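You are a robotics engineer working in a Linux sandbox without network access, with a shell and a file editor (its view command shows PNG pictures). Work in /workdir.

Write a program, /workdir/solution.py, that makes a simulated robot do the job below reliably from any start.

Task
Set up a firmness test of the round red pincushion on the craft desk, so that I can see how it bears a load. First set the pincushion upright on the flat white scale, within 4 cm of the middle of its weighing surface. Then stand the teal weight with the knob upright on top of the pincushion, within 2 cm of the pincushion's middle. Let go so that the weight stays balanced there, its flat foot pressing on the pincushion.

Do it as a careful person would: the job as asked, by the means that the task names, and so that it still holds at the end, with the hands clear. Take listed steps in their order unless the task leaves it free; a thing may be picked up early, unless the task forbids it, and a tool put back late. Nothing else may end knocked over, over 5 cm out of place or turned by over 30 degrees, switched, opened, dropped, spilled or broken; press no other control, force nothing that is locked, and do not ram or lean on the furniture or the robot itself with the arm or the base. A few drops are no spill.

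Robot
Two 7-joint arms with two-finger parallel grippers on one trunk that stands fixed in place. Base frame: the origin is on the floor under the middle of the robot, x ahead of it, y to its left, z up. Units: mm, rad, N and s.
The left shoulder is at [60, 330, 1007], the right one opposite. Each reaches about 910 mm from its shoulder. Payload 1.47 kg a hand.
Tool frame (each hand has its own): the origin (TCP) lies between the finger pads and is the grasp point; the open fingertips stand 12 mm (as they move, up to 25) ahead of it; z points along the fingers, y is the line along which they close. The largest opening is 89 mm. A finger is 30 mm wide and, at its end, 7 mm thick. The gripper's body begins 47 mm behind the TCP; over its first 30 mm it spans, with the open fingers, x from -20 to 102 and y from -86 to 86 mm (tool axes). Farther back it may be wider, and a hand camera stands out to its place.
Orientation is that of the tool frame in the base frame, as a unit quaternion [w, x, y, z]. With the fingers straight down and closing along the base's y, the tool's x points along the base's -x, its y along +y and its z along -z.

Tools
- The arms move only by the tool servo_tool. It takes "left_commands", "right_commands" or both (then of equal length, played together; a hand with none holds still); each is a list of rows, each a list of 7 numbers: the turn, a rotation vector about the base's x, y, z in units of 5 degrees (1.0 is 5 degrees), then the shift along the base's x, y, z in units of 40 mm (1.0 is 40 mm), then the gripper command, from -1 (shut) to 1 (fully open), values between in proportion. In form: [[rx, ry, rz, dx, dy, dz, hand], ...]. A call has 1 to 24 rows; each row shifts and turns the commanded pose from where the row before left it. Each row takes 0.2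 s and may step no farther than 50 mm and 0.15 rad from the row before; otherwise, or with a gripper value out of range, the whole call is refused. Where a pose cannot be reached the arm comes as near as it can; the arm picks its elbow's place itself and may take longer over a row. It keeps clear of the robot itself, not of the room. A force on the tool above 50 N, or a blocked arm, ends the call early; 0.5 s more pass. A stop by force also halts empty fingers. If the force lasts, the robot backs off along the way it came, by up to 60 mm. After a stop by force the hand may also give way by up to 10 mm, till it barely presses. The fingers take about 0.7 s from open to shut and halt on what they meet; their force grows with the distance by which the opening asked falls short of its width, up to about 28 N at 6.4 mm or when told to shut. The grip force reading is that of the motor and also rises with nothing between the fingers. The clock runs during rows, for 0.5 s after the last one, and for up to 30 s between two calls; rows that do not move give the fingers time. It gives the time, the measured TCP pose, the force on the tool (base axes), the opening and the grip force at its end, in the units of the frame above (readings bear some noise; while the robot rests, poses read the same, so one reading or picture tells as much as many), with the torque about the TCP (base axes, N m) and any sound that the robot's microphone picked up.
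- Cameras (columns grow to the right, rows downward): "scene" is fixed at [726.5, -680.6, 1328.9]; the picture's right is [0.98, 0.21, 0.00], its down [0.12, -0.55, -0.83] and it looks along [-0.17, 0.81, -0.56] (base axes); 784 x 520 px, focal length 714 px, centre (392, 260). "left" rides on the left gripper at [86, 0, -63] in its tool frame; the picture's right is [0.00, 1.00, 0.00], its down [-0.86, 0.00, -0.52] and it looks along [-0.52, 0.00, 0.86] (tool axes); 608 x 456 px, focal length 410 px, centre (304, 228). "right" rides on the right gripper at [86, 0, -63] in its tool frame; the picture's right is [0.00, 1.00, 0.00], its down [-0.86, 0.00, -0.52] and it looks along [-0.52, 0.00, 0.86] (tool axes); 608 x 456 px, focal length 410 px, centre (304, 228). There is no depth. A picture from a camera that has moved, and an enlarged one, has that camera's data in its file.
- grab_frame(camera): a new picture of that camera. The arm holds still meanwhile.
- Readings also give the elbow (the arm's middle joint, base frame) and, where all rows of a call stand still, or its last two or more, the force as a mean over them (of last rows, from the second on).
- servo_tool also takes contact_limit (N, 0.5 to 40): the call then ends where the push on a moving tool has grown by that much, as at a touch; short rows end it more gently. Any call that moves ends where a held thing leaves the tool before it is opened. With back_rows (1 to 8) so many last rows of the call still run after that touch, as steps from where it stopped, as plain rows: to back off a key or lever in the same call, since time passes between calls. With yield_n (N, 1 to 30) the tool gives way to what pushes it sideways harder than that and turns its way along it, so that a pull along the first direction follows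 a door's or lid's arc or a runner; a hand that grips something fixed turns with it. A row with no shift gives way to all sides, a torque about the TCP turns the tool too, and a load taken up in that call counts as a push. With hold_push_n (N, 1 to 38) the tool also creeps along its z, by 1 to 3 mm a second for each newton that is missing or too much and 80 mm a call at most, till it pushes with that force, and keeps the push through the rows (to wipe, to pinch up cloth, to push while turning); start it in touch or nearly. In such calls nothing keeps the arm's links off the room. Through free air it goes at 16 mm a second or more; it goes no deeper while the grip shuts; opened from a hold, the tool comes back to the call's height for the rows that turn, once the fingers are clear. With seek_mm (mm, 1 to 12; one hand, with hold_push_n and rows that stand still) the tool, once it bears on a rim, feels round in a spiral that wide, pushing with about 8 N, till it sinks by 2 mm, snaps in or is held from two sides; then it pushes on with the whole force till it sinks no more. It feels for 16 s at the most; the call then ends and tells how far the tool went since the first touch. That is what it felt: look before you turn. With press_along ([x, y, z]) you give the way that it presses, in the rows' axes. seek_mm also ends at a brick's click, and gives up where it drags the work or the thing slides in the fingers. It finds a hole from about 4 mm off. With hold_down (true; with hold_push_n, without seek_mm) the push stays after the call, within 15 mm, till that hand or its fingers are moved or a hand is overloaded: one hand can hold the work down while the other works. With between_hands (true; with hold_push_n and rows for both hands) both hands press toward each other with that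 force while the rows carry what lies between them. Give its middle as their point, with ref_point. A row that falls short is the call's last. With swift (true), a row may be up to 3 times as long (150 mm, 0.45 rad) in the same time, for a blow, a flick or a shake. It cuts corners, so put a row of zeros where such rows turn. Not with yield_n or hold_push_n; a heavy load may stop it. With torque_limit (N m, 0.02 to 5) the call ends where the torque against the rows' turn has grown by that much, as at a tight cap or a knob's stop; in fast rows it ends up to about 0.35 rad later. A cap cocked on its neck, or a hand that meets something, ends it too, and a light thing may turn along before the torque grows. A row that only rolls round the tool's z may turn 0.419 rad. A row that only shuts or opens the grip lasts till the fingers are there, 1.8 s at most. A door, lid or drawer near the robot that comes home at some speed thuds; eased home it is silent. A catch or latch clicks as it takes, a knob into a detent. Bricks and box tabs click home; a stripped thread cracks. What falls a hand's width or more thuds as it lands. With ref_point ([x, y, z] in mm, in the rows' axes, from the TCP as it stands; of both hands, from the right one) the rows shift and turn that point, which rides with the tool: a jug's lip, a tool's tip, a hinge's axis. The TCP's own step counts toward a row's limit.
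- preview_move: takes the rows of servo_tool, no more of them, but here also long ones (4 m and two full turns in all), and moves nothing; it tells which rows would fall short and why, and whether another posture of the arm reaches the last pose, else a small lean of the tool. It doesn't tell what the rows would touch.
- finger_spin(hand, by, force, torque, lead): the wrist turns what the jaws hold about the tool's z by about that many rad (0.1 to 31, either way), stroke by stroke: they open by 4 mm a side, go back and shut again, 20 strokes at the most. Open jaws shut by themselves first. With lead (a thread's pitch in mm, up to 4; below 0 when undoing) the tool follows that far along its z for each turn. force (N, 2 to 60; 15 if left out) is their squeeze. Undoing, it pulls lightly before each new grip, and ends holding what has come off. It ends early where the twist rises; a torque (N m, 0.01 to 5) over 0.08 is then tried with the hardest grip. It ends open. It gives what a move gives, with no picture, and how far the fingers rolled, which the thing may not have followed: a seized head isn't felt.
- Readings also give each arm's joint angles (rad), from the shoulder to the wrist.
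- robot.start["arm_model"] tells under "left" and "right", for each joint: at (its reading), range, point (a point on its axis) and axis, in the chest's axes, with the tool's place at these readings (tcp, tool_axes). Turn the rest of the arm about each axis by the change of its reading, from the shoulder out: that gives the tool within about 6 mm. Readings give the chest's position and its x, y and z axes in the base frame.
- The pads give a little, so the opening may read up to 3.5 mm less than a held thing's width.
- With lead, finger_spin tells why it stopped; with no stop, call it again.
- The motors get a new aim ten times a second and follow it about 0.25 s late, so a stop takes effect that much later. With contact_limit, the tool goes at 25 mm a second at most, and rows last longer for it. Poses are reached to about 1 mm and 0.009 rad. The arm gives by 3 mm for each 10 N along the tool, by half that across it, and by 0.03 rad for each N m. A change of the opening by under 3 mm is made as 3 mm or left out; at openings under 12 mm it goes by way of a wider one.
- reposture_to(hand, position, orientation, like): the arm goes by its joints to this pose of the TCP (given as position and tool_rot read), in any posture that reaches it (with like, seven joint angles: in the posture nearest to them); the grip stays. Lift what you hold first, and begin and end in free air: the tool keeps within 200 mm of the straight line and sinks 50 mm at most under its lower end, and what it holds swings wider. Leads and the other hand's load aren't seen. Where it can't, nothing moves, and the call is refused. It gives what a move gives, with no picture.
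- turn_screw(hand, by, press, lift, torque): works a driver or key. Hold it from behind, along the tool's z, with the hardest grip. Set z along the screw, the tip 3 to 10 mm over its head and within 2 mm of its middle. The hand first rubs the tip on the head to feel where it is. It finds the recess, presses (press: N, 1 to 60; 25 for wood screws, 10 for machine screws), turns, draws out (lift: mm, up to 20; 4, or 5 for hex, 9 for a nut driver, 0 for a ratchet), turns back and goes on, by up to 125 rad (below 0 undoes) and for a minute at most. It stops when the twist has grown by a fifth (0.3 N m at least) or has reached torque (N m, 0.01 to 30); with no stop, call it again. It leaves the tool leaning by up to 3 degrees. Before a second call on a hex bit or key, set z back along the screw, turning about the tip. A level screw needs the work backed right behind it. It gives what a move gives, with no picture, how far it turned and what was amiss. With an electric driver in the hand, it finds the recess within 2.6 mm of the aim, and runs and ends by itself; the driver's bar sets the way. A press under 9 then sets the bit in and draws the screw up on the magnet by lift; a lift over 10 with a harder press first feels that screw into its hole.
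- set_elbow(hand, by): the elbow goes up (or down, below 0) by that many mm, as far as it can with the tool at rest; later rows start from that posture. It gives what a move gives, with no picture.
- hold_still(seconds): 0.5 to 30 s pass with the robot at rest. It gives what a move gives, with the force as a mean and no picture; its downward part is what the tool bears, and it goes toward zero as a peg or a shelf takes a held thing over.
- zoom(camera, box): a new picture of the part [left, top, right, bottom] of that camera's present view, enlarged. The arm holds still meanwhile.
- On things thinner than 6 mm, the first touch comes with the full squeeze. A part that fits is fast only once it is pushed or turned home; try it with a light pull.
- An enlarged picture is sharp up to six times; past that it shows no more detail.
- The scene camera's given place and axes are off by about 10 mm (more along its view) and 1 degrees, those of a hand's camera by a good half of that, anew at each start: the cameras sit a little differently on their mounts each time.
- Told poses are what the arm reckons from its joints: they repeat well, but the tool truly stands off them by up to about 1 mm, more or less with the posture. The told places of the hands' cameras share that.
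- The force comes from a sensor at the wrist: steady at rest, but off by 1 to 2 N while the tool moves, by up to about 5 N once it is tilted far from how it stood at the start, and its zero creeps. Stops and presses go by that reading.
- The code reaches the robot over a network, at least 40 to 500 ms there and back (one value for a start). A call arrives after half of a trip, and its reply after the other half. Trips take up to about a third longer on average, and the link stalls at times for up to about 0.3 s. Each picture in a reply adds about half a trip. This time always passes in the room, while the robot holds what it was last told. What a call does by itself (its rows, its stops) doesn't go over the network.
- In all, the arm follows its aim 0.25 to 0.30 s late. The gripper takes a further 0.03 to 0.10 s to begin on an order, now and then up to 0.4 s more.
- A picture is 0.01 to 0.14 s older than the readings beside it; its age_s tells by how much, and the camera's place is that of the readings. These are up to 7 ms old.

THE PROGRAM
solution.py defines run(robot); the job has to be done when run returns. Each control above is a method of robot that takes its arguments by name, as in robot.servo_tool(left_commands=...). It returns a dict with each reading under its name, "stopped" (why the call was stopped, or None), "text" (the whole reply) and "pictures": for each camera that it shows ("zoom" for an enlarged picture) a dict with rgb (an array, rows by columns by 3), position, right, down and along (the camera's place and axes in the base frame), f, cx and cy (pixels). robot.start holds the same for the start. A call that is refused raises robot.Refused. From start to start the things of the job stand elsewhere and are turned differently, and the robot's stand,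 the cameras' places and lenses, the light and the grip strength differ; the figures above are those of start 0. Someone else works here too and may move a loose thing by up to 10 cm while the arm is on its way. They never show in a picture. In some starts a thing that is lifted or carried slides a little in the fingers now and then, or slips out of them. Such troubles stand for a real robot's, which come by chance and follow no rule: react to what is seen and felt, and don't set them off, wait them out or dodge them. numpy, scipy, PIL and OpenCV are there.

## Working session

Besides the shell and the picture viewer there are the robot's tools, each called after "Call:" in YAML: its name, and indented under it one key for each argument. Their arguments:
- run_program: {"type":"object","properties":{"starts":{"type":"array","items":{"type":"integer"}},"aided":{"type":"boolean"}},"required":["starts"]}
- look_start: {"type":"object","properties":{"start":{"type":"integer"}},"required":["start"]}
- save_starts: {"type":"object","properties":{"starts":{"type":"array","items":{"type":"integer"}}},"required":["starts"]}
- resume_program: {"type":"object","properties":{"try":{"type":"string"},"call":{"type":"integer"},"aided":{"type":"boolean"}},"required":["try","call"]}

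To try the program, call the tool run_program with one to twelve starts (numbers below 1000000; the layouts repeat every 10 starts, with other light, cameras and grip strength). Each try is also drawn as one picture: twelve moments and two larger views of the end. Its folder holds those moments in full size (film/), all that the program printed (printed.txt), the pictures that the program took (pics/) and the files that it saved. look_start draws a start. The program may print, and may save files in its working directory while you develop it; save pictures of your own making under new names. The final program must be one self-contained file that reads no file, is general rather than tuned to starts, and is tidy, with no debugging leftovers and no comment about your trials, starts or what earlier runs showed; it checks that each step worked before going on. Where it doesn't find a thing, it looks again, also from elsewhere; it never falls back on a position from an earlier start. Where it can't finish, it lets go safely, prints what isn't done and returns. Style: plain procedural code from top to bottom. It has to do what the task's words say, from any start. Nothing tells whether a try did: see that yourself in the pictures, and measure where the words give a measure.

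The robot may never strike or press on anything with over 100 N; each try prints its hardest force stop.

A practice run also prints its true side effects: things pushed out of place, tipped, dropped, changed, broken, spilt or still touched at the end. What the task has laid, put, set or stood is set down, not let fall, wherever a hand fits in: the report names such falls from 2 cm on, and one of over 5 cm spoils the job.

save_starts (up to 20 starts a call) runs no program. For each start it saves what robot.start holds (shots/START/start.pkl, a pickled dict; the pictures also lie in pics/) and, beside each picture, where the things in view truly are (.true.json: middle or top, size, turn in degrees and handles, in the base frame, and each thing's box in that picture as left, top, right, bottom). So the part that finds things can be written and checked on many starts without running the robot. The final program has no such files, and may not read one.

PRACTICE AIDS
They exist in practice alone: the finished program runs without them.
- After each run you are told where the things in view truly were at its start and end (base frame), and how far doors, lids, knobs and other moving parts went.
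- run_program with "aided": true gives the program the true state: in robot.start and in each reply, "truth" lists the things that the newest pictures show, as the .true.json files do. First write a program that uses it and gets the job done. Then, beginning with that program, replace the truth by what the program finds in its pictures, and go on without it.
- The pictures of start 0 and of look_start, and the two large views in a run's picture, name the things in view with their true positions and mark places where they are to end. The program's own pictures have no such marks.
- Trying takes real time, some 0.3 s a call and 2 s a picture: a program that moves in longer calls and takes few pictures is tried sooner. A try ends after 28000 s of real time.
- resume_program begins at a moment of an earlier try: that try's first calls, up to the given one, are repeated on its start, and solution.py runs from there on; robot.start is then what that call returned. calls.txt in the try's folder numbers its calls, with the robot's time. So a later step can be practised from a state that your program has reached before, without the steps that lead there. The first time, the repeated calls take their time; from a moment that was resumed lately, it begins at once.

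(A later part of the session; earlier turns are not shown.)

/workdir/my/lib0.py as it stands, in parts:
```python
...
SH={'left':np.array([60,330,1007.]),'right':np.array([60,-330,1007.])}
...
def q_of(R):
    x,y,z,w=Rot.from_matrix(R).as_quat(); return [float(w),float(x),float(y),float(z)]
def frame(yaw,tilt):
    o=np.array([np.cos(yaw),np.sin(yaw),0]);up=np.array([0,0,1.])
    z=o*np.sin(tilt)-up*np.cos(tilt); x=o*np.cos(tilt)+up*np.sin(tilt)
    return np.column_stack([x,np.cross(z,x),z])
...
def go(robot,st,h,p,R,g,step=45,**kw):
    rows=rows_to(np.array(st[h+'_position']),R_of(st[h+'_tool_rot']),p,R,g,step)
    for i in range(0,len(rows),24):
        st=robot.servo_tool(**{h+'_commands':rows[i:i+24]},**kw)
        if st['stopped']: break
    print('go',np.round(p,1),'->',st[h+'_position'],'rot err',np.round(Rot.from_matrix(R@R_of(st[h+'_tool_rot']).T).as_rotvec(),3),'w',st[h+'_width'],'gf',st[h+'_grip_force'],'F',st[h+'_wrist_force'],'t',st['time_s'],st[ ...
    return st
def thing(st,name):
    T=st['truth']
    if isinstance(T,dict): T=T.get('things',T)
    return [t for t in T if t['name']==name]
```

View /workdir/runs/002_start0/film.png

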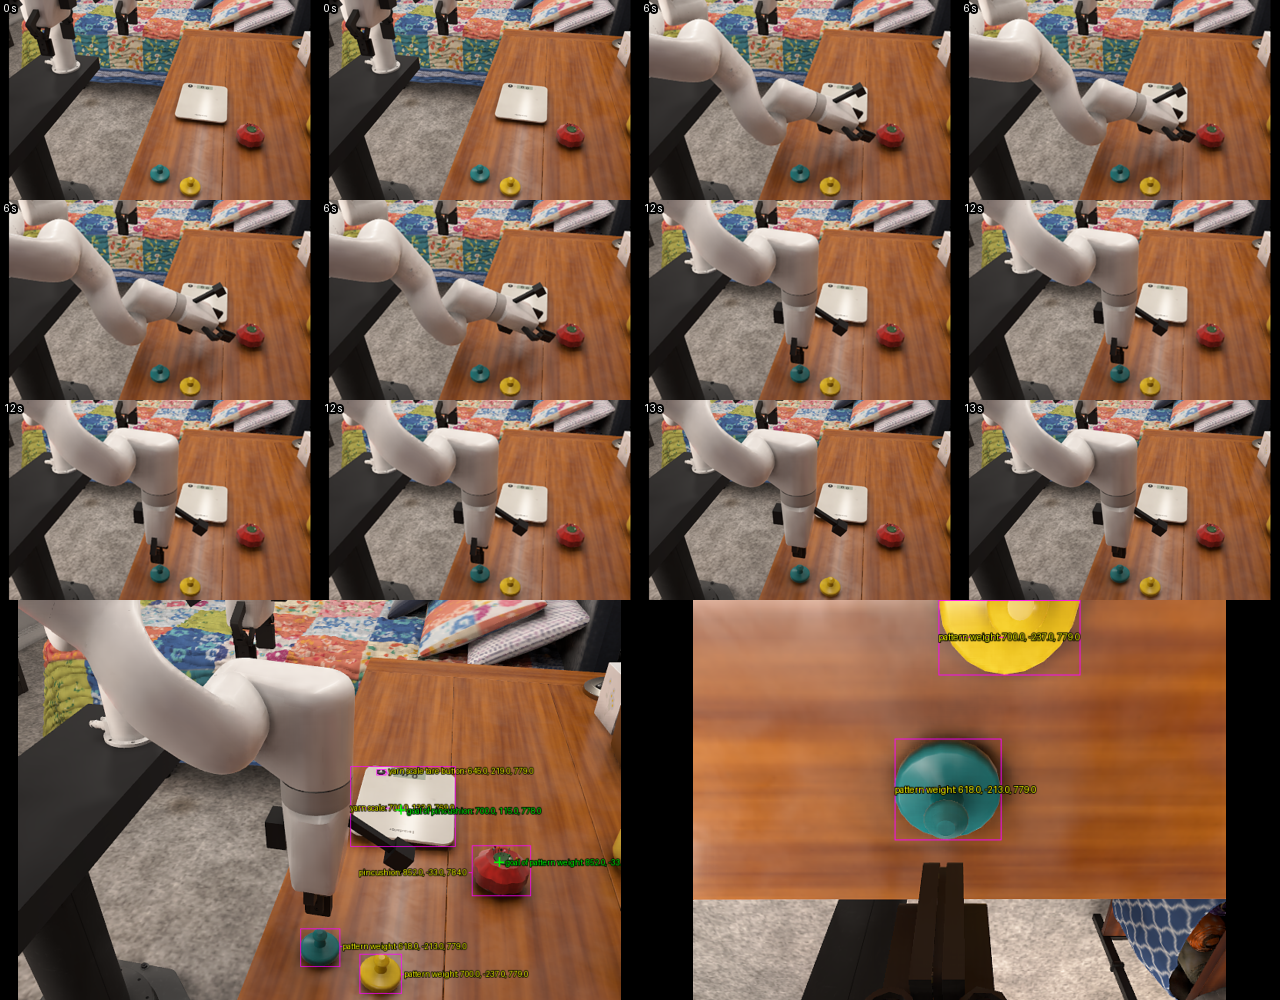

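```bash
cd /workdir; python3 -c "
from PIL import Image
ims=[Image.open(f'runs/002_start0/pics/{n}_zoom.png') for n in ('008','009','010')]
print([i.size for i in ims])
W=sum(i.size[0] for i in ims);H=max(i.size[1] for i in ims)
o=Image.new('RGB',(W,H));x=0
for i in ims:o.paste(i,(x,0));x+=i.size[0]
o.save('my/z.png')"
```

```text
[(608, 456), (784, 520), (784, 520)]
```

View /workdir/my/z.png

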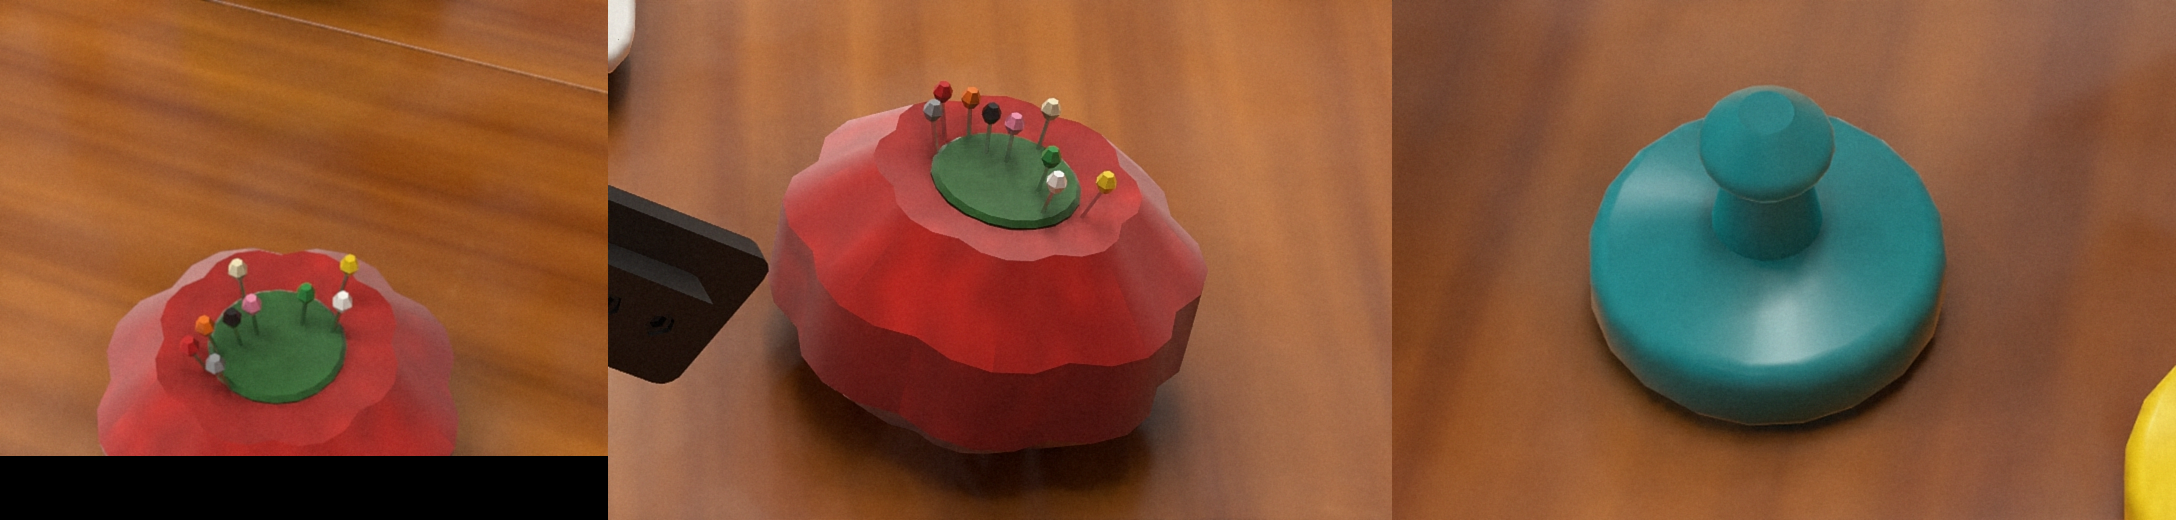

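```bash
cd /workdir; cat my/lib0.py > solution.py; cat >> solution.py <<'E'
def tr(robot,h,tag):
    r=robot.grab_frame(camera=h)
    print(tag,[(t['name'],t.get('centre'),t.get('tilt')) for t in r['truth'] if t['name'] in('pincushion','pattern weight')])
    return r
def run(robot):
    st=robot.start
    c=np.array(thing(st,'pincushion')[0]['centre']); w=np.array(thing(st,'pattern weight')[0]['centre']); pan=np.array(thing(st,'yarn scale pan')[0]['top'])
    h='right'
    def F(p,tilt):
        d=p-SH[h]; return frame(np.arctan2(d[1],d[0]),np.radians(tilt))
    R=F(c,45)
    st=robot.reposture_to(hand=h,position=[600,-200,1000],orientation=q_of(R))
    g=c+[0,0,5]
    st=go(robot,st,h,g-R[:,2]*150,R,1); tr(robot,h,'far')
    st=go(robot,st,h,g-R[:,2]*65,R,1); tr(robot,h,'pre')
    st=go(robot,st,h,g,R,1,step=15); tr(robot,h,'at')
    print(robot.hold_still(seconds=0.5)[h+'_wrist_force'])
    st=go(robot,st,h,g,R,-1); 
    st=robot.servo_tool(right_commands=[[0,0,0,0,0,0,-1]]*2);print(st['text'])
    tr(robot,h,'shut')
    st=go(robot,st,h,g+[0,0,45],R,-1,step=15); tr(robot,h,'lift')
    print(robot.hold_still(seconds=0.5)[h+'_wrist_force'])
    R=F(pan,45)
    st=go(robot,st,h,pan+[0,0,29+25],R,-1,step=20); tr(robot,h,'over')
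    st=go(robot,st,h,pan+[0,0,29-10],R,-1,step=4,contact_limit=3); print(st['text'][-300:]); tr(robot,h,'down')
    p=np.array(st[h+'_position'])
    st=robot.servo_tool(right_commands=[[0,0,0,0,0,0,1]]*3)
    st=go(robot,st,h,p-R[:,2]*70,R,1,step=15); tr(robot,h,'back')
    st=go(robot,st,h,p-R[:,2]*150,R,1); r=tr(robot,h,'back')
    c=np.array(thing(r,'pincushion')[0]['centre'])
    R=F(w,30); g=w+[0,0,13]-R[:,2]*15
    st=go(robot,st,h,g-R[:,2]*150,R,1); tr(robot,h,'far')
    st=go(robot,st,h,g-R[:,2]*50,R,0); tr(robot,h,'pre')
    st=go(robot,st,h,g,R,0,step=15); tr(robot,h,'at')
    print(robot.hold_still(seconds=0.5)[h+'_wrist_force'])
    st=robot.servo_tool(right_commands=[[0,0,0,0,0,0,-1]]*4);print(st['text'])
    tr(robot,h,'shut')
    st=go(robot,st,h,g+[0,0,95],R,-1,step=15); tr(robot,h,'lift')
    print(robot.hold_still(seconds=0.5)[h+'_wrist_force'])
    R=F(c,30); g=c+[0,0,24+32]-R[:,2]*15
    st=go(robot,st,h,g+[0,0,25],R,-1,step=20); tr(robot,h,'over')
    st=go(robot,st,h,g+[0,0,-10],R,-1,step=4,contact_limit=3); print(st['text'][-300:]); tr(robot,h,'down')
    robot.zoom(camera='scene',box=[430,200,570,300])
    p=np.array(st[h+'_position'])
    st=robot.servo_tool(right_commands=[[0,0,0,0,0,0,0]]*3)
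    st=go(robot,st,h,p-R[:,2]*70,R,0,step=15); tr(robot,h,'back')
    st=go(robot,st,h,p-R[:,2]*150,R,1); r=tr(robot,h,'back')
    robot.zoom(camera='scene',box=[430,200,570,300])
E
```

```text
(no output)
```

Call:
run_program:
  starts: [0]
  aided: true

```text
start 0: the program ran to its end; ended at 46 s after 46 calls; force stops 0; side effects: none; picture: runs/003_start0/film.png
truly, at the start (base frame, mm): pincushion middle [852.0, -33.0, 784.0], turned -71.0 degrees; yarn scale pan top [700.0, 115.0, 778.0], turned -180.0 degrees; pattern weight middle [618.0, -213.0, 779.0], turned 168.0 degrees; yarn scale tare button middle [645.0, 219.0, 779.0], slid to -0.0 (shut 0.0, open 2.0); yarn scale middle [700.0, 133.0, 769.0], turned -180.0 degrees
truly, at the end (base frame, mm): pincushion middle [702.0, 117.0, 802.0], turned -57.0 degrees; yarn scale pan top [700.0, 115.0, 778.0], turned 180.0 degrees; pattern weight middle [610.0, -130.0, 779.0], turned 170.0 degrees; yarn scale middle [700.0, 133.0, 769.0], turned 180.0 degrees; yarn scale tare button middle [645.0, 219.0, 779.0], slid to -0.0 (shut 0.0, open 2.0); pattern weight middle [700.0, -237.0, 779.0], turned 0.0 degrees
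truly, parts that move: yarn scale tare button slides from 0 (shut) to 2 (open) mm: -0 at the start, -0 to -0 on the way, -0 at the end
, 0.098, 0.257]
right_wrist_force: [2.2, -1.2, 0.4]
right_mean force: [2.24, -1.26, 0.45]
right_ft_torque: [0.17, 0.31, 0.14]
right_width: 0.0
right_grip_force: 22.5
right_joint angles: [0.276, 0.391, 0.012, 2.295, 0.508, -0.077, -0.435]
right_elbow: [213.9, -285.9, 1258.0]
right joints allow a turn about the tool's z of: [4.189, -4.014]
chest position: [-0.0, 0.0, 1007.0]
chest axes: [[1.0, 0.0, 0.0], [0.0, 1.0, 0.0], [0.0, 0.0, 1.0]]
shut [('pincushion', [702.0, 117.0, 802.0], 0), ('pattern weight', [610.0, -130.0, 779.0], 0), ('pattern weight', [700.0, -237.0, 779.0], 0)]
go [ 610.7 -214.5  900. ] -> [610.6, -214.4, 900.8] rot err [0.001 0.001 0.002] w 0.0 gf 22.3 F [2.4, -1.3, 1.0] t 33.7 None [] [0.691, 0.164, -0.463, 2.293, 0.264, 0.183, -0.197]
lift [('pincushion', [702.0, 117.0, 802.0], 0), ('pattern weight', [610.0, -130.0, 779.0], 0), ('pattern weight', [700.0, -237.0, 779.0], 0)]
[2.3, -1.2, 0.4]
go [695.8 112.7 896. ] -> [695.7, 112.7, 895.5] rot err [ 0.008  0.003 -0.004] w 0.0 gf 23.3 F [2.4, -1.2, 0.5] t 38.8 None [] [0.77, 0.827, -0.234, 1.262, 0.274, 0.557, -0.154]
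over [('pincushion', [702.0, 117.0, 802.0], 0), ('pattern weight', [610.0, -130.0, 779.0], 0), ('pattern weight', [700.0, -237.0, 779.0], 0)]
go [695.8 112.7 861. ] -> [695.9, 111.9, 861.5] rot err [-0.001 -0.002 -0.004] w 0.0 gf 22.5 F [2.4, -1.1, 0.2] t 41.3 None [] [0.752, 0.871, -0.206, 1.283, 0.29, 0.485, -0.173]
 0.0
right_grip_force: 22.5
right_joint angles: [0.752, 0.871, -0.206, 1.283, 0.29, 0.485, -0.173]
right_elbow: [254.9, -161.8, 1156.0]
right joints allow a turn about the tool's z of: [3.491, -3.491]
chest position: [-0.0, 0.0, 1007.0]
chest axes: [[1.0, 0.0, 0.0], [0.0, 1.0, 0.0], [0.0, 0.0, 1.0]]
down [('pincushion', [702.0, 117.0, 802.0], 0), ('pattern weight', [610.0, -130.0, 779.0], 0), ('pattern weight', [700.0, -237.0, 779.0], 0)]
go [667.2  91.9 922.1] -> [666.7, 91.5, 921.9] rot err [-0.002 -0.001  0.002] w 44.3 gf 0.1 F [2.3, -1.2, 0.1] t 44.9 None [] [0.794, 0.654, -0.236, 1.475, 0.26, 0.511, -0.157]
back [('pincushion', [702.0, 117.0, 802.0], 0), ('pattern weight', [610.0, -130.0, 779.0], 0), ('pattern weight', [700.0, -237.0, 779.0], 0)]
go [634.3  69.  991.4] -> [634.7, 69.3, 991.9] rot err [-0.003  0.001 -0.002] w 88.9 gf 0.1 F [2.4, -1.1, 0.7] t 46.1 None [] [0.834, 0.442, -0.271, 1.604, 0.202, 0.59, -0.129]
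back [('pincushion', [702.0, 117.0, 802.0], 0), ('pattern weight', [610.0, -130.0, 779.0], 0), ('pattern weight', [700.0, -237.0, 779.0], 0)]
```

```bash
cd /workdir; grep -E "^(go|far|pre|at|shut|lift|over|down|back|\[|right_width|right_grip)" runs/003_start0/printed.txt | sed -e "s/'pattern weight'/W/g;s/'pincushion'/C/" | cut -c1-150; ls runs/003_start0/pics/*.png
cat > my/mont.py <<'E'
import sys,glob,cv2,numpy as np
def mont(files,out,cols=4,w=456):
    ims=[]
    for f in files:
        im=cv2.imread(f) if isinstance(f,str) else f
        h=int(w*.75); s=min(w/im.shape[1],h/im.shape[0])
        im=cv2.resize(im,None,fx=s,fy=s,interpolation=cv2.INTER_AREA)
        o=np.zeros((h,w,3),np.uint8); o[:min(h,im.shape[0]),:min(w,im.shape[1])]=im[:h,:w]
        if isinstance(f,str): cv2.putText(o,f.split('/')[-1][:-4],(5,20),0,.6,(0,255,255),2)
        ims.append(o)
    while len(ims)%cols: ims.append(ims[0]*0)
    cv2.imwrite(out,np.vstack([np.hstack(ims[i:i+cols]) for i in range(0,len(ims),cols)]))
if __name__=='__main__':
    fs=[]
    for a in sys.argv[1:]: fs+=sorted(glob.glob(a))
    mont(fs,'my/z.png',cols=5 if len(fs)>12 else 4,w=360 if len(fs)>12 else 456)
E
python3 my/mont.py 'runs/003_start0/pics/0[0-9][0-9]_[rz]*.png'
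```

```text
go [752.7 -70.2 895.1] -> [752.3, -69.8, 895.8] rot err [-0.001 -0.001 -0.001] w 88.9 gf 0.1 F [3.1, -2.0, 0.2] t 4.4 None [] [0.433, 0.648, -0.049, 1
far [(C, [852.0, -33.0, 784.0], 0), (W, [618.0, -213.0, 779.0], 0), (W, [700.0, -237.0, 779.0], 0)]
go [809.  -49.1 835. ] -> [808.7, -49.0, 834.1] rot err [0.006 0.005 0.   ] w 88.9 gf 0.0 F [3.1, -2.0, -0.4] t 5.7 None [] [0.431, 0.958, -0.066, 1.3
pre [(C, [852.0, -33.0, 784.0], 0), (W, [618.0, -213.0, 779.0], 0), (W, [700.0, -237.0, 779.0], 0)]
go [852. -33. 789.] -> [852.1, -33.1, 790.0] rot err [-0.001 -0.001 -0.001] w 88.9 gf 0.0 F [3.3, -2.0, 0.3] t 7.4 None [] [0.421, 1.258, -0.094, 0.93
at [(C, [852.0, -33.0, 784.0], 0), (W, [618.0, -213.0, 779.0], 0), (W, [700.0, -237.0, 779.0], 0)]
[3.4, -2.0, -0.1]
go [852. -33. 789.] -> [852.5, -32.9, 791.0] rot err [-0.002  0.002  0.01 ] w 55.4 gf 25.1 F [1.2, -2.8, 3.8] t 9.8 None [] [0.429, 1.26, -0.11, 0.934
right_width: 55.1
right_grip_force: 23.9
shut [(C, [855.0, -32.0, 784.0], 0), (W, [618.0, -213.0, 779.0], 0), (W, [700.0, -237.0, 779.0], 0)]
go [852. -33. 834.] -> [851.5, -33.3, 830.4] rot err [ 0.     0.001 -0.   ] w 55.1 gf 24.0 F [3.3, -1.9, -0.9] t 12.1 None [] [0.429, 1.161, -0.106, 1
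lift [(C, [854.0, -32.0, 823.0], 0), (W, [618.0, -213.0, 779.0], 0), (W, [700.0, -237.0, 779.0], 0)]
[3.3, -1.9, -0.7]
go [700. 115. 832.] -> [700.0, 115.2, 832.0] rot err [-0.001 -0.    -0.006] w 55.1 gf 23.7 F [3.2, -1.8, -0.9] t 16.6 None [] [0.642, 0.892, -0.014, 1
over [(C, [702.0, 116.0, 825.0], 0), (W, [618.0, -213.0, 779.0], 0), (W, [700.0, -237.0, 779.0], 0)]
go [700. 115. 797.] -> [700.6, 115.7, 809.4] rot err [ 0.001 -0.     0.001] w 55.1 gf 23.7 F [3.3, -1.6, 0.4] t 18.9 stopped in row 8 (right hand): th
down [(C, [702.0, 117.0, 802.0], 0), (W, [618.0, -213.0, 779.0], 0), (W, [700.0, -237.0, 779.0], 0)]
go [660.   87.4 858.9] -> [660.3, 86.8, 858.9] rot err [ 0.001 -0.     0.001] w 88.9 gf 0.0 F [3.3, -1.9, -0.3] t 22.0 None [] [0.635, 0.696, 0.003, 1
back [(C, [702.0, 117.0, 802.0], 0), (W, [618.0, -213.0, 779.0], 0), (W, [700.0, -237.0, 779.0], 0)]
go [613.5  55.1 915.5] -> [614.0, 55.0, 915.5] rot err [ 0.001 -0.     0.001] w 88.9 gf 0.1 F [3.5, -1.8, -0.3] t 23.3 None [] [0.653, 0.429, -0.012, 
back [(C, [702.0, 117.0, 802.0], 0), (W, [618.0, -213.0, 779.0], 0), (W, [700.0, -237.0, 779.0], 0)]
go [ 537.3 -229.9  934.9] -> [536.2, -229.9, 935.1] rot err [-0.007  0.001 -0.009] w 88.9 gf 0.0 F [2.3, -1.3, 0.3] t 25.4 None [] [0.635, -0.178, -0.
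far [(C, [702.0, 117.0, 802.0], 0), (W, [618.0, -213.0, 779.0], 0), (W, [700.0, -237.0, 779.0], 0)]
go [ 586.2 -219.7  848.3] -> [586.8, -219.5, 848.3] rot err [ 0.008 -0.002  0.006] w 44.6 gf 0.0 F [2.2, -1.4, 0.6] t 27.2 None [] [0.543, 0.222, -0.2
pre [(C, [702.0, 117.0, 802.0], 0), (W, [610.0, -130.0, 779.0], 0), (W, [700.0, -237.0, 779.0], 0)]
go [ 610.7 -214.5  805. ] -> [611.0, -215.0, 805.4] rot err [-0.001  0.001 -0.001] w 44.6 gf 0.1 F [2.2, -1.1, 0.7] t 28.6 None [] [0.3, 0.391, -0.012
at [(C, [702.0, 117.0, 802.0], 0), (W, [610.0, -130.0, 779.0], 0), (W, [700.0, -237.0, 779.0], 0)]
[2.3, -1.4, 0.5]
right_width: 0.0
right_grip_force: 22.5
shut [(C, [702.0, 117.0, 802.0], 0), (W, [610.0, -130.0, 779.0], 0), (W, [700.0, -237.0, 779.0], 0)]
go [ 610.7 -214.5  900. ] -> [610.6, -214.4, 900.8] rot err [0.001 0.001 0.002] w 0.0 gf 22.3 F [2.4, -1.3, 1.0] t 33.7 None [] [0.691, 0.164, -0.463,
lift [(C, [702.0, 117.0, 802.0], 0), (W, [610.0, -130.0, 779.0], 0), (W, [700.0, -237.0, 779.0], 0)]
[2.3, -1.2, 0.4]
go [695.8 112.7 896. ] -> [695.7, 112.7, 895.5] rot err [ 0.008  0.003 -0.004] w 0.0 gf 23.3 F [2.4, -1.2, 0.5] t 38.8 None [] [0.77, 0.827, -0.234, 1
over [(C, [702.0, 117.0, 802.0], 0), (W, [610.0, -130.0, 779.0], 0), (W, [700.0, -237.0, 779.0], 0)]
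go [695.8 112.7 861. ] -> [695.9, 111.9, 861.5] rot err [-0.001 -0.002 -0.004] w 0.0 gf 22.5 F [2.4, -1.1, 0.2] t 41.3 None [] [0.752, 0.871, -0.206, 
right_grip_force: 22.5
down [(C, [702.0, 117.0, 802.0], 0), (W, [610.0, -130.0, 779.0], 0), (W, [700.0, -237.0, 779.0], 0)]
go [667.2  91.9 922.1] -> [666.7, 91.5, 921.9] rot err [-0.002 -0.001  0.002] w 44.3 gf 0.1 F [2.3, -1.2, 0.1] t 44.9 None [] [0.794, 0.654, -0.236, 1
back [(C, [702.0, 117.0, 802.0], 0), (W, [610.0, -130.0, 779.0], 0), (W, [700.0, -237.0, 779.0], 0)]
go [634.3  69.  991.4] -> [634.7, 69.3, 991.9] rot err [-0.003  0.001 -0.002] w 88.9 gf 0.1 F [2.4, -1.1, 0.7] t 46.1 None [] [0.834, 0.442, -0.271, 1
back [(C, [702.0, 117.0, 802.0], 0), (W, [610.0, -130.0, 779.0], 0), (W, [700.0, -237.0, 779.0], 0)]
runs/003_start0/pics/000_left.png
runs/003_start0/pics/000_right.png
runs/003_start0/pics/000_scene.png
runs/003_start0/pics/003_right.png
runs/003_start0/pics/006_right.png
runs/003_start0/pics/008_right.png
runs/003_start0/pics/013_right.png
runs/003_start0/pics/015_right.png
runs/003_start0/pics/019_right.png
runs/003_start0/pics/021_right.png
runs/003_start0/pics/025_right.png
runs/003_start0/pics/027_right.png
runs/003_start0/pics/029_right.png
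runs/003_start0/pics/032_right.png
runs/003_start0/pics/034_right.png
runs/003_start0/pics/037_right.png
runs/003_start0/pics/040_right.png
runs/003_start0/pics/044_right.png
runs/003_start0/pics/046_right.png
runs/003_start0/pics/047_zoom.png
runs/003_start0/pics/051_right.png
runs/003_start0/pics/053_right.png
runs/003_start0/pics/054_zoom.png
```

View /workdir/my/z.png

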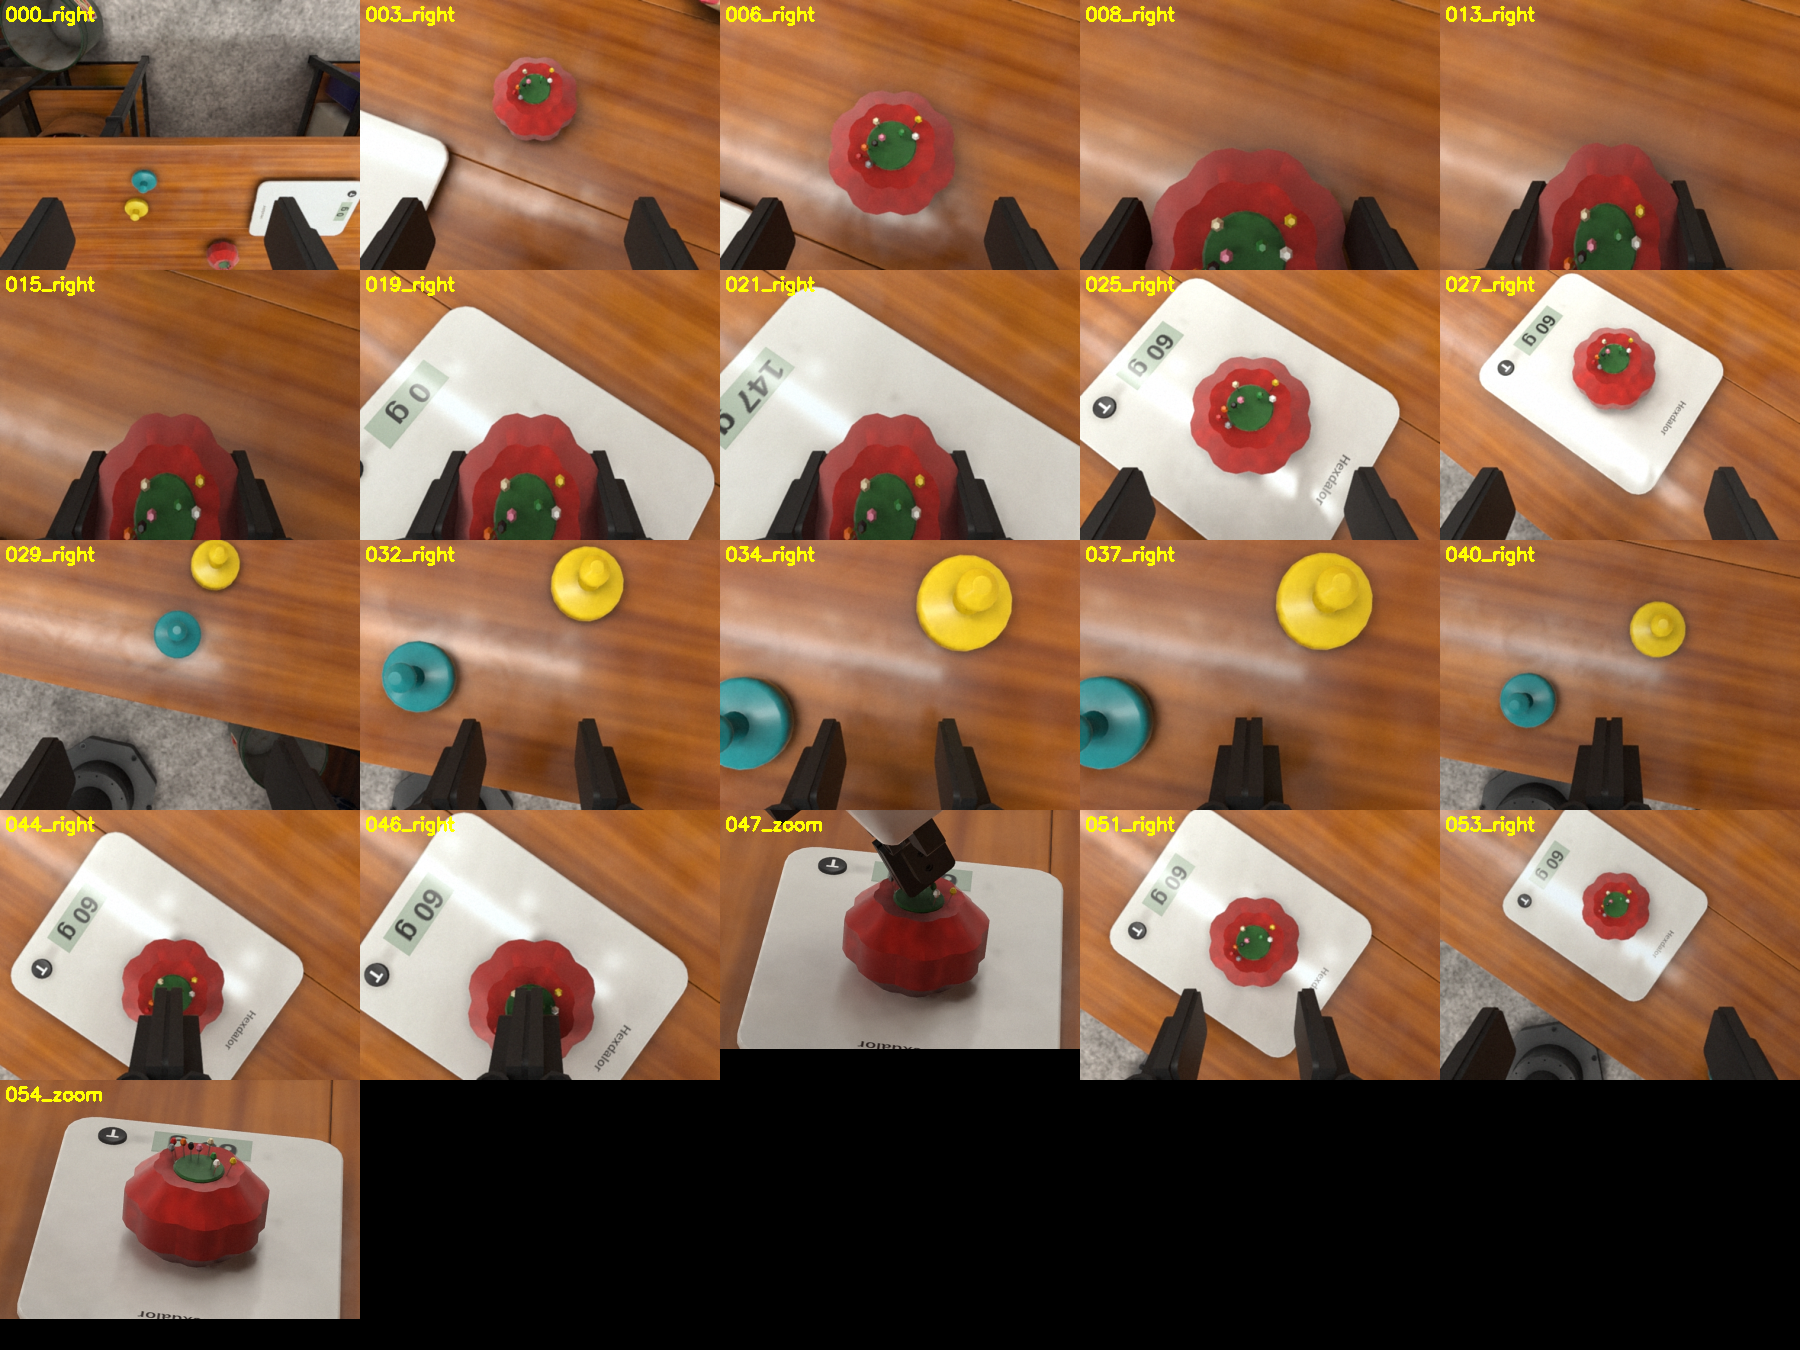

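```bash
cd /workdir; cat > my/log_wrap.py <<'E'


import pickle as _pk
_run = run
class _Log:
    def __init__(s, r): s.r = r; s.start = r.start; s.Refused = r.Refused; s.log = [('start', {}, r.start)]
    def __getattr__(s, n):
        def f(**k):
            o = getattr(s.r, n)(**k); s.log.append((n, k, o)); return o
        return f
def run(robot):
    L = _Log(robot)
    try: _run(L)
    finally: _pk.dump(L.log, open('log.pkl', 'wb'))
E
cat > my/aided1.py <<'E'
import numpy as np
from scipy.spatial.transform import Rotation as Rot
UP=np.array([0,0,1.])
SH={'left':np.array([60,330,1007.]),'right':np.array([60,-330,1007.])}
S={}
def R_of(q): return Rot.from_quat([q[1],q[2],q[3],q[0]]).as_matrix()
def frame(yaw,tilt):
    o=np.array([np.cos(yaw),np.sin(yaw),0]);t=np.radians(tilt)
    z=o*np.sin(t)-UP*np.cos(t); x=o*np.cos(t)+UP*np.sin(t)
    return np.column_stack([x,np.cross(z,x),z])
def F(h,p,tilt):
    d=p-SH[h]; return frame(np.arctan2(d[1],d[0]),tilt)
def pose(h): return np.array(S['st'][h+'_position']),R_of(S['st'][h+'_tool_rot'])
def go(h,p,R,w,step=40,**kw):
    p0,R0=pose(h); d=p-p0; rv=Rot.from_matrix(R@R0.T).as_rotvec()
    n=int(max(1,np.ceil(np.linalg.norm(d)/step),np.ceil(np.linalg.norm(rv)/.14)))
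    rows=[[float(v) for v in list(rv/n/np.radians(5))+list(d/n/40)+[np.clip(w/44.5-1,-1,1)]]]*n
    for i in range(0,n,24):
        st=S['st']=S['r'].servo_tool(**{h+'_commands':rows[i:i+24]},**kw)
        if st['stopped']: break
    p1,R1=pose(h)
    print('go',h,np.round(p),'err',np.round(p1-p,1),round(Rot.from_matrix(R@R1.T).magnitude(),3),'w',st[h+'_width'],st[h+'_grip_force'],'F',st[h+'_wrist_force'],'t',st['time_s'],st['stopped'])
    return st['stopped']
def upd(T):
    for t in T:
        if t['name']=='pincushion': S['c']=np.array(t['centre'])-24*UP; S['ct']=t['tilt']
        if t['name']=='pattern weight' and t['yaw']!=0: S['w']=np.array(t['centre'])-19*UP; S['wt']=t['tilt']
        if t['name']=='yarn scale pan': S['pan']=np.array(t['top'])
def look(h,tag):
    r=S['r'].grab_frame(camera=h); upd(r['truth']); print('  look',tag,'c',S['c'],S['ct'],'w',S['w'],S['wt'],'pan',S['pan'])
def spare(h,p,R):
    d=p-247*R[:,2]-SH[h]; a=d@R[:,2]
    return 649-np.hypot(a,np.linalg.norm(d-a*R[:,2])-76)
def gp(k,foot,R):
    ahead,low=(18,5) if k=='c' else (25,19)
    if k=='c': return foot+UP*(low-ahead*R[2,2]+15*R[2,0])
    return foot+UP*low-ahead*R[:,2]+15*R[:,0]
def plan(k,a,b):
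    for m in (25,12):
      for tilt in range(25,51,5):
        ok=[(min(spare(h,gp(k,p,F(h,p,tilt))+UP*z,F(h,p,tilt)) for p in (a,b) for z in (0,50)),h) for h in SH]
        if max(ok)[0]>m: return max(ok)[1],tilt
def park(h):
    s=1 if h=='left' else -1
    P=np.array([360,s*250,1085.])
    if np.linalg.norm(pose(h)[0]-P)<5: return
    if pose(h)[1][0,0]<-.5: go(h,(P+pose(h)[0])/2,frame(-s*np.pi/2,0),89)
    else: go(h,pose(h)[0]*[1,1,0]+UP*max(950,pose(h)[0][2]),pose(h)[1],89)
    go(h,P,frame(0,0),89)
def transfer(k):
    goal=lambda: S['pan'] if k=='c' else S['c']+48*UP
    b=goal(); pl=plan(k,S[k],b); relay=pl is None
    if relay:
        b=np.array([740,0,760.]) if k=='c' else np.array([660,-60,760.]); pl=plan(k,S[k],b)
    h,tilt=pl; print('TRANSFER',k,pl,relay)
    park('left' if h=='right' else 'right')
    a=S[k].copy(); R=F(h,a,tilt); g=gp(k,a,R); wo=89 if k=='c' else 50
    for back in (150,55,0):
        go(h,g-R[:,2]*back,R,89 if back>100 else wo,step=40 if back>100 else 20); look(h,str(back))
        if np.linalg.norm(S[k]-a)>3: print('MOVED'); go(h,g-R[:,2]*150,R,wo); return
    wc=58 if k=='c' else 0
    go(h,g,R,wc); go(h,g,R,wc); look(h,'shut')
    up=max(a[2],760+48,0)
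    if go(h,g+UP*(max(up,b[2]+25)-a[2]),R,wc,step=15): look(h,'lost'); go(h,g-R[:,2]*150,R,89); look(h,'lost'); return
    look(h,'lift')
    R2=F(h,b,tilt); g2=gp(k,b,R2)
    if go(h,g2+UP*25-R2[:,0]*[1,1,0]*45,R2,wc,step=20): look(h,'lost'); go(h,pose(h)[0]-R[:,2]*150,R,89); look(h,'lost'); return
    look(h,'near')
    if not relay: b=goal(); g2=gp(k,b,R2)
    off=(S[k]+gp(k,b,R2)-b-pose(h)[0]); print('  offset in hand',np.round(off,1))
    g2=g2-off
    go(h,g2+UP*12,R2,wc,step=15); look(h,'over')
    go(h,g2-UP*12,R2,wc,step=3,contact_limit=3); look(h,'down'); print('  touch at',np.round(pose(h)[0]-g2,1))
    p=pose(h)[0]; go(h,p,R2,wo); 
    go(h,p-R2[:,2]*60,R2,wo,step=15); look(h,'back')
    go(h,p-R2[:,2]*150,R2,89); look(h,'back2')
def run(robot):
    S['r']=robot;S['st']=robot.start; upd(robot.start['truth'])
    for h in SH: park(h); look(h,'park')
    for i in range(8):
        if np.linalg.norm(S['c']-S['pan'])>20: transfer('c')
        elif np.linalg.norm(S['w']-S['c']-48*UP)>12: transfer('w')
        else: print('DONE'); break
    for h in SH: park(h)
    look('scene','end')
E
cat my/aided1.py my/log_wrap.py > solution.py
```

```text
(no output)
```

Call:
run_program:
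  starts: [1]
  aided: true

```text
start 1: the program crashed; ended at 13 s after 6 calls; force stops 0; side effects: none; picture: runs/004_start1/film.png
truly, at the start (base frame, mm): pincushion middle [867.0, -17.0, 784.0], turned 11.0 degrees; yarn scale pan top [700.0, 295.0, 778.0], turned -180.0 degrees; pattern weight middle [633.0, 153.0, 779.0], turned -106.0 degrees; yarn scale tare button middle [645.0, 399.0, 779.0], slid to -0.0 (shut 0.0, open 2.0); yarn scale middle [700.0, 313.0, 769.0], turned -180.0 degrees; pattern weight middle [700.0, -57.0, 779.0], turned 0.0 degrees
truly, at the end (base frame, mm): pincushion middle [867.0, -17.0, 784.0], turned 11.0 degrees; yarn scale pan top [700.0, 295.0, 778.0], turned -180.0 degrees; pattern weight middle [633.0, 153.0, 779.0], turned -106.0 degrees; yarn scale tare button middle [645.0, 399.0, 779.0], slid to -0.0 (shut 0.0, open 2.0)
truly, parts that move: yarn scale tare button slides from 0 (shut) to 2 (open) mm: -0 at the start, -0 to -0 on the way, -0 at the end
go left [ 396.  277. 1053.] err [-0.6  0.6 -0.2] 0.007 w 88.8 0.1 F [-0.3, -0.1, -0.3] t 3.1 None
go left [ 360.  250. 1085.] err [ 0.7 -0.9 -1.2] 0.005 w 88.8 0.1 F [0.0, 0.0, -0.1] t 6.2 None
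  look park c [867. -17. 760.] 0 w [633. 153. 760.] 0 pan [700. 295. 778.]
go right [ 403. -187. 1062.] err [ 0.1 -0.4  0.3] 0.006 w 88.8 0.0 F [0.2, 0.1, -0.1] t 9.5 None
go right [ 360. -250. 1085.] err [-0.3  0.9  0.2] 0.006 w 88.8 0.1 F [-0.3, 0.4, -0.2] t 12.6 None
  look park c [867. -17. 760.] 0 w [633. 153. 760.] 0 pan [700. 295. 778.]
Traceback (most recent call last):
  File "solution.py", line 98, in run
    try: _run(L)
         ~~~~^^^
  File "solution.py", line 81, in run
    if np.linalg.norm(S['c']-S['pan'])>20: transfer('c')
                                           ~~~~~~~~^^^^^
  File "solution.py", line 55, in transfer
    h,tilt=pl; print('TRANSFER',k,pl,relay)
    ^^^^^^
TypeError: cannot unpack non-iterable NoneType object
```

```bash
cd /workdir; python3 - <<'E'
s=open('my/aided1.py').read()
s=s.replace("def plan(k,a,b):\n    for m in (25,12):","def plan(k,a,b,ms=(25,12)):\n    for m in ms:")
s=s.replace("760.]); pl=plan(k,S[k],b)","760.]); pl=plan(k,S[k],b,(25,12,3))")
open('my/aided1.py','w').write(s)
E
cat my/aided1.py my/log_wrap.py > solution.py
```

```text
(no output)
```

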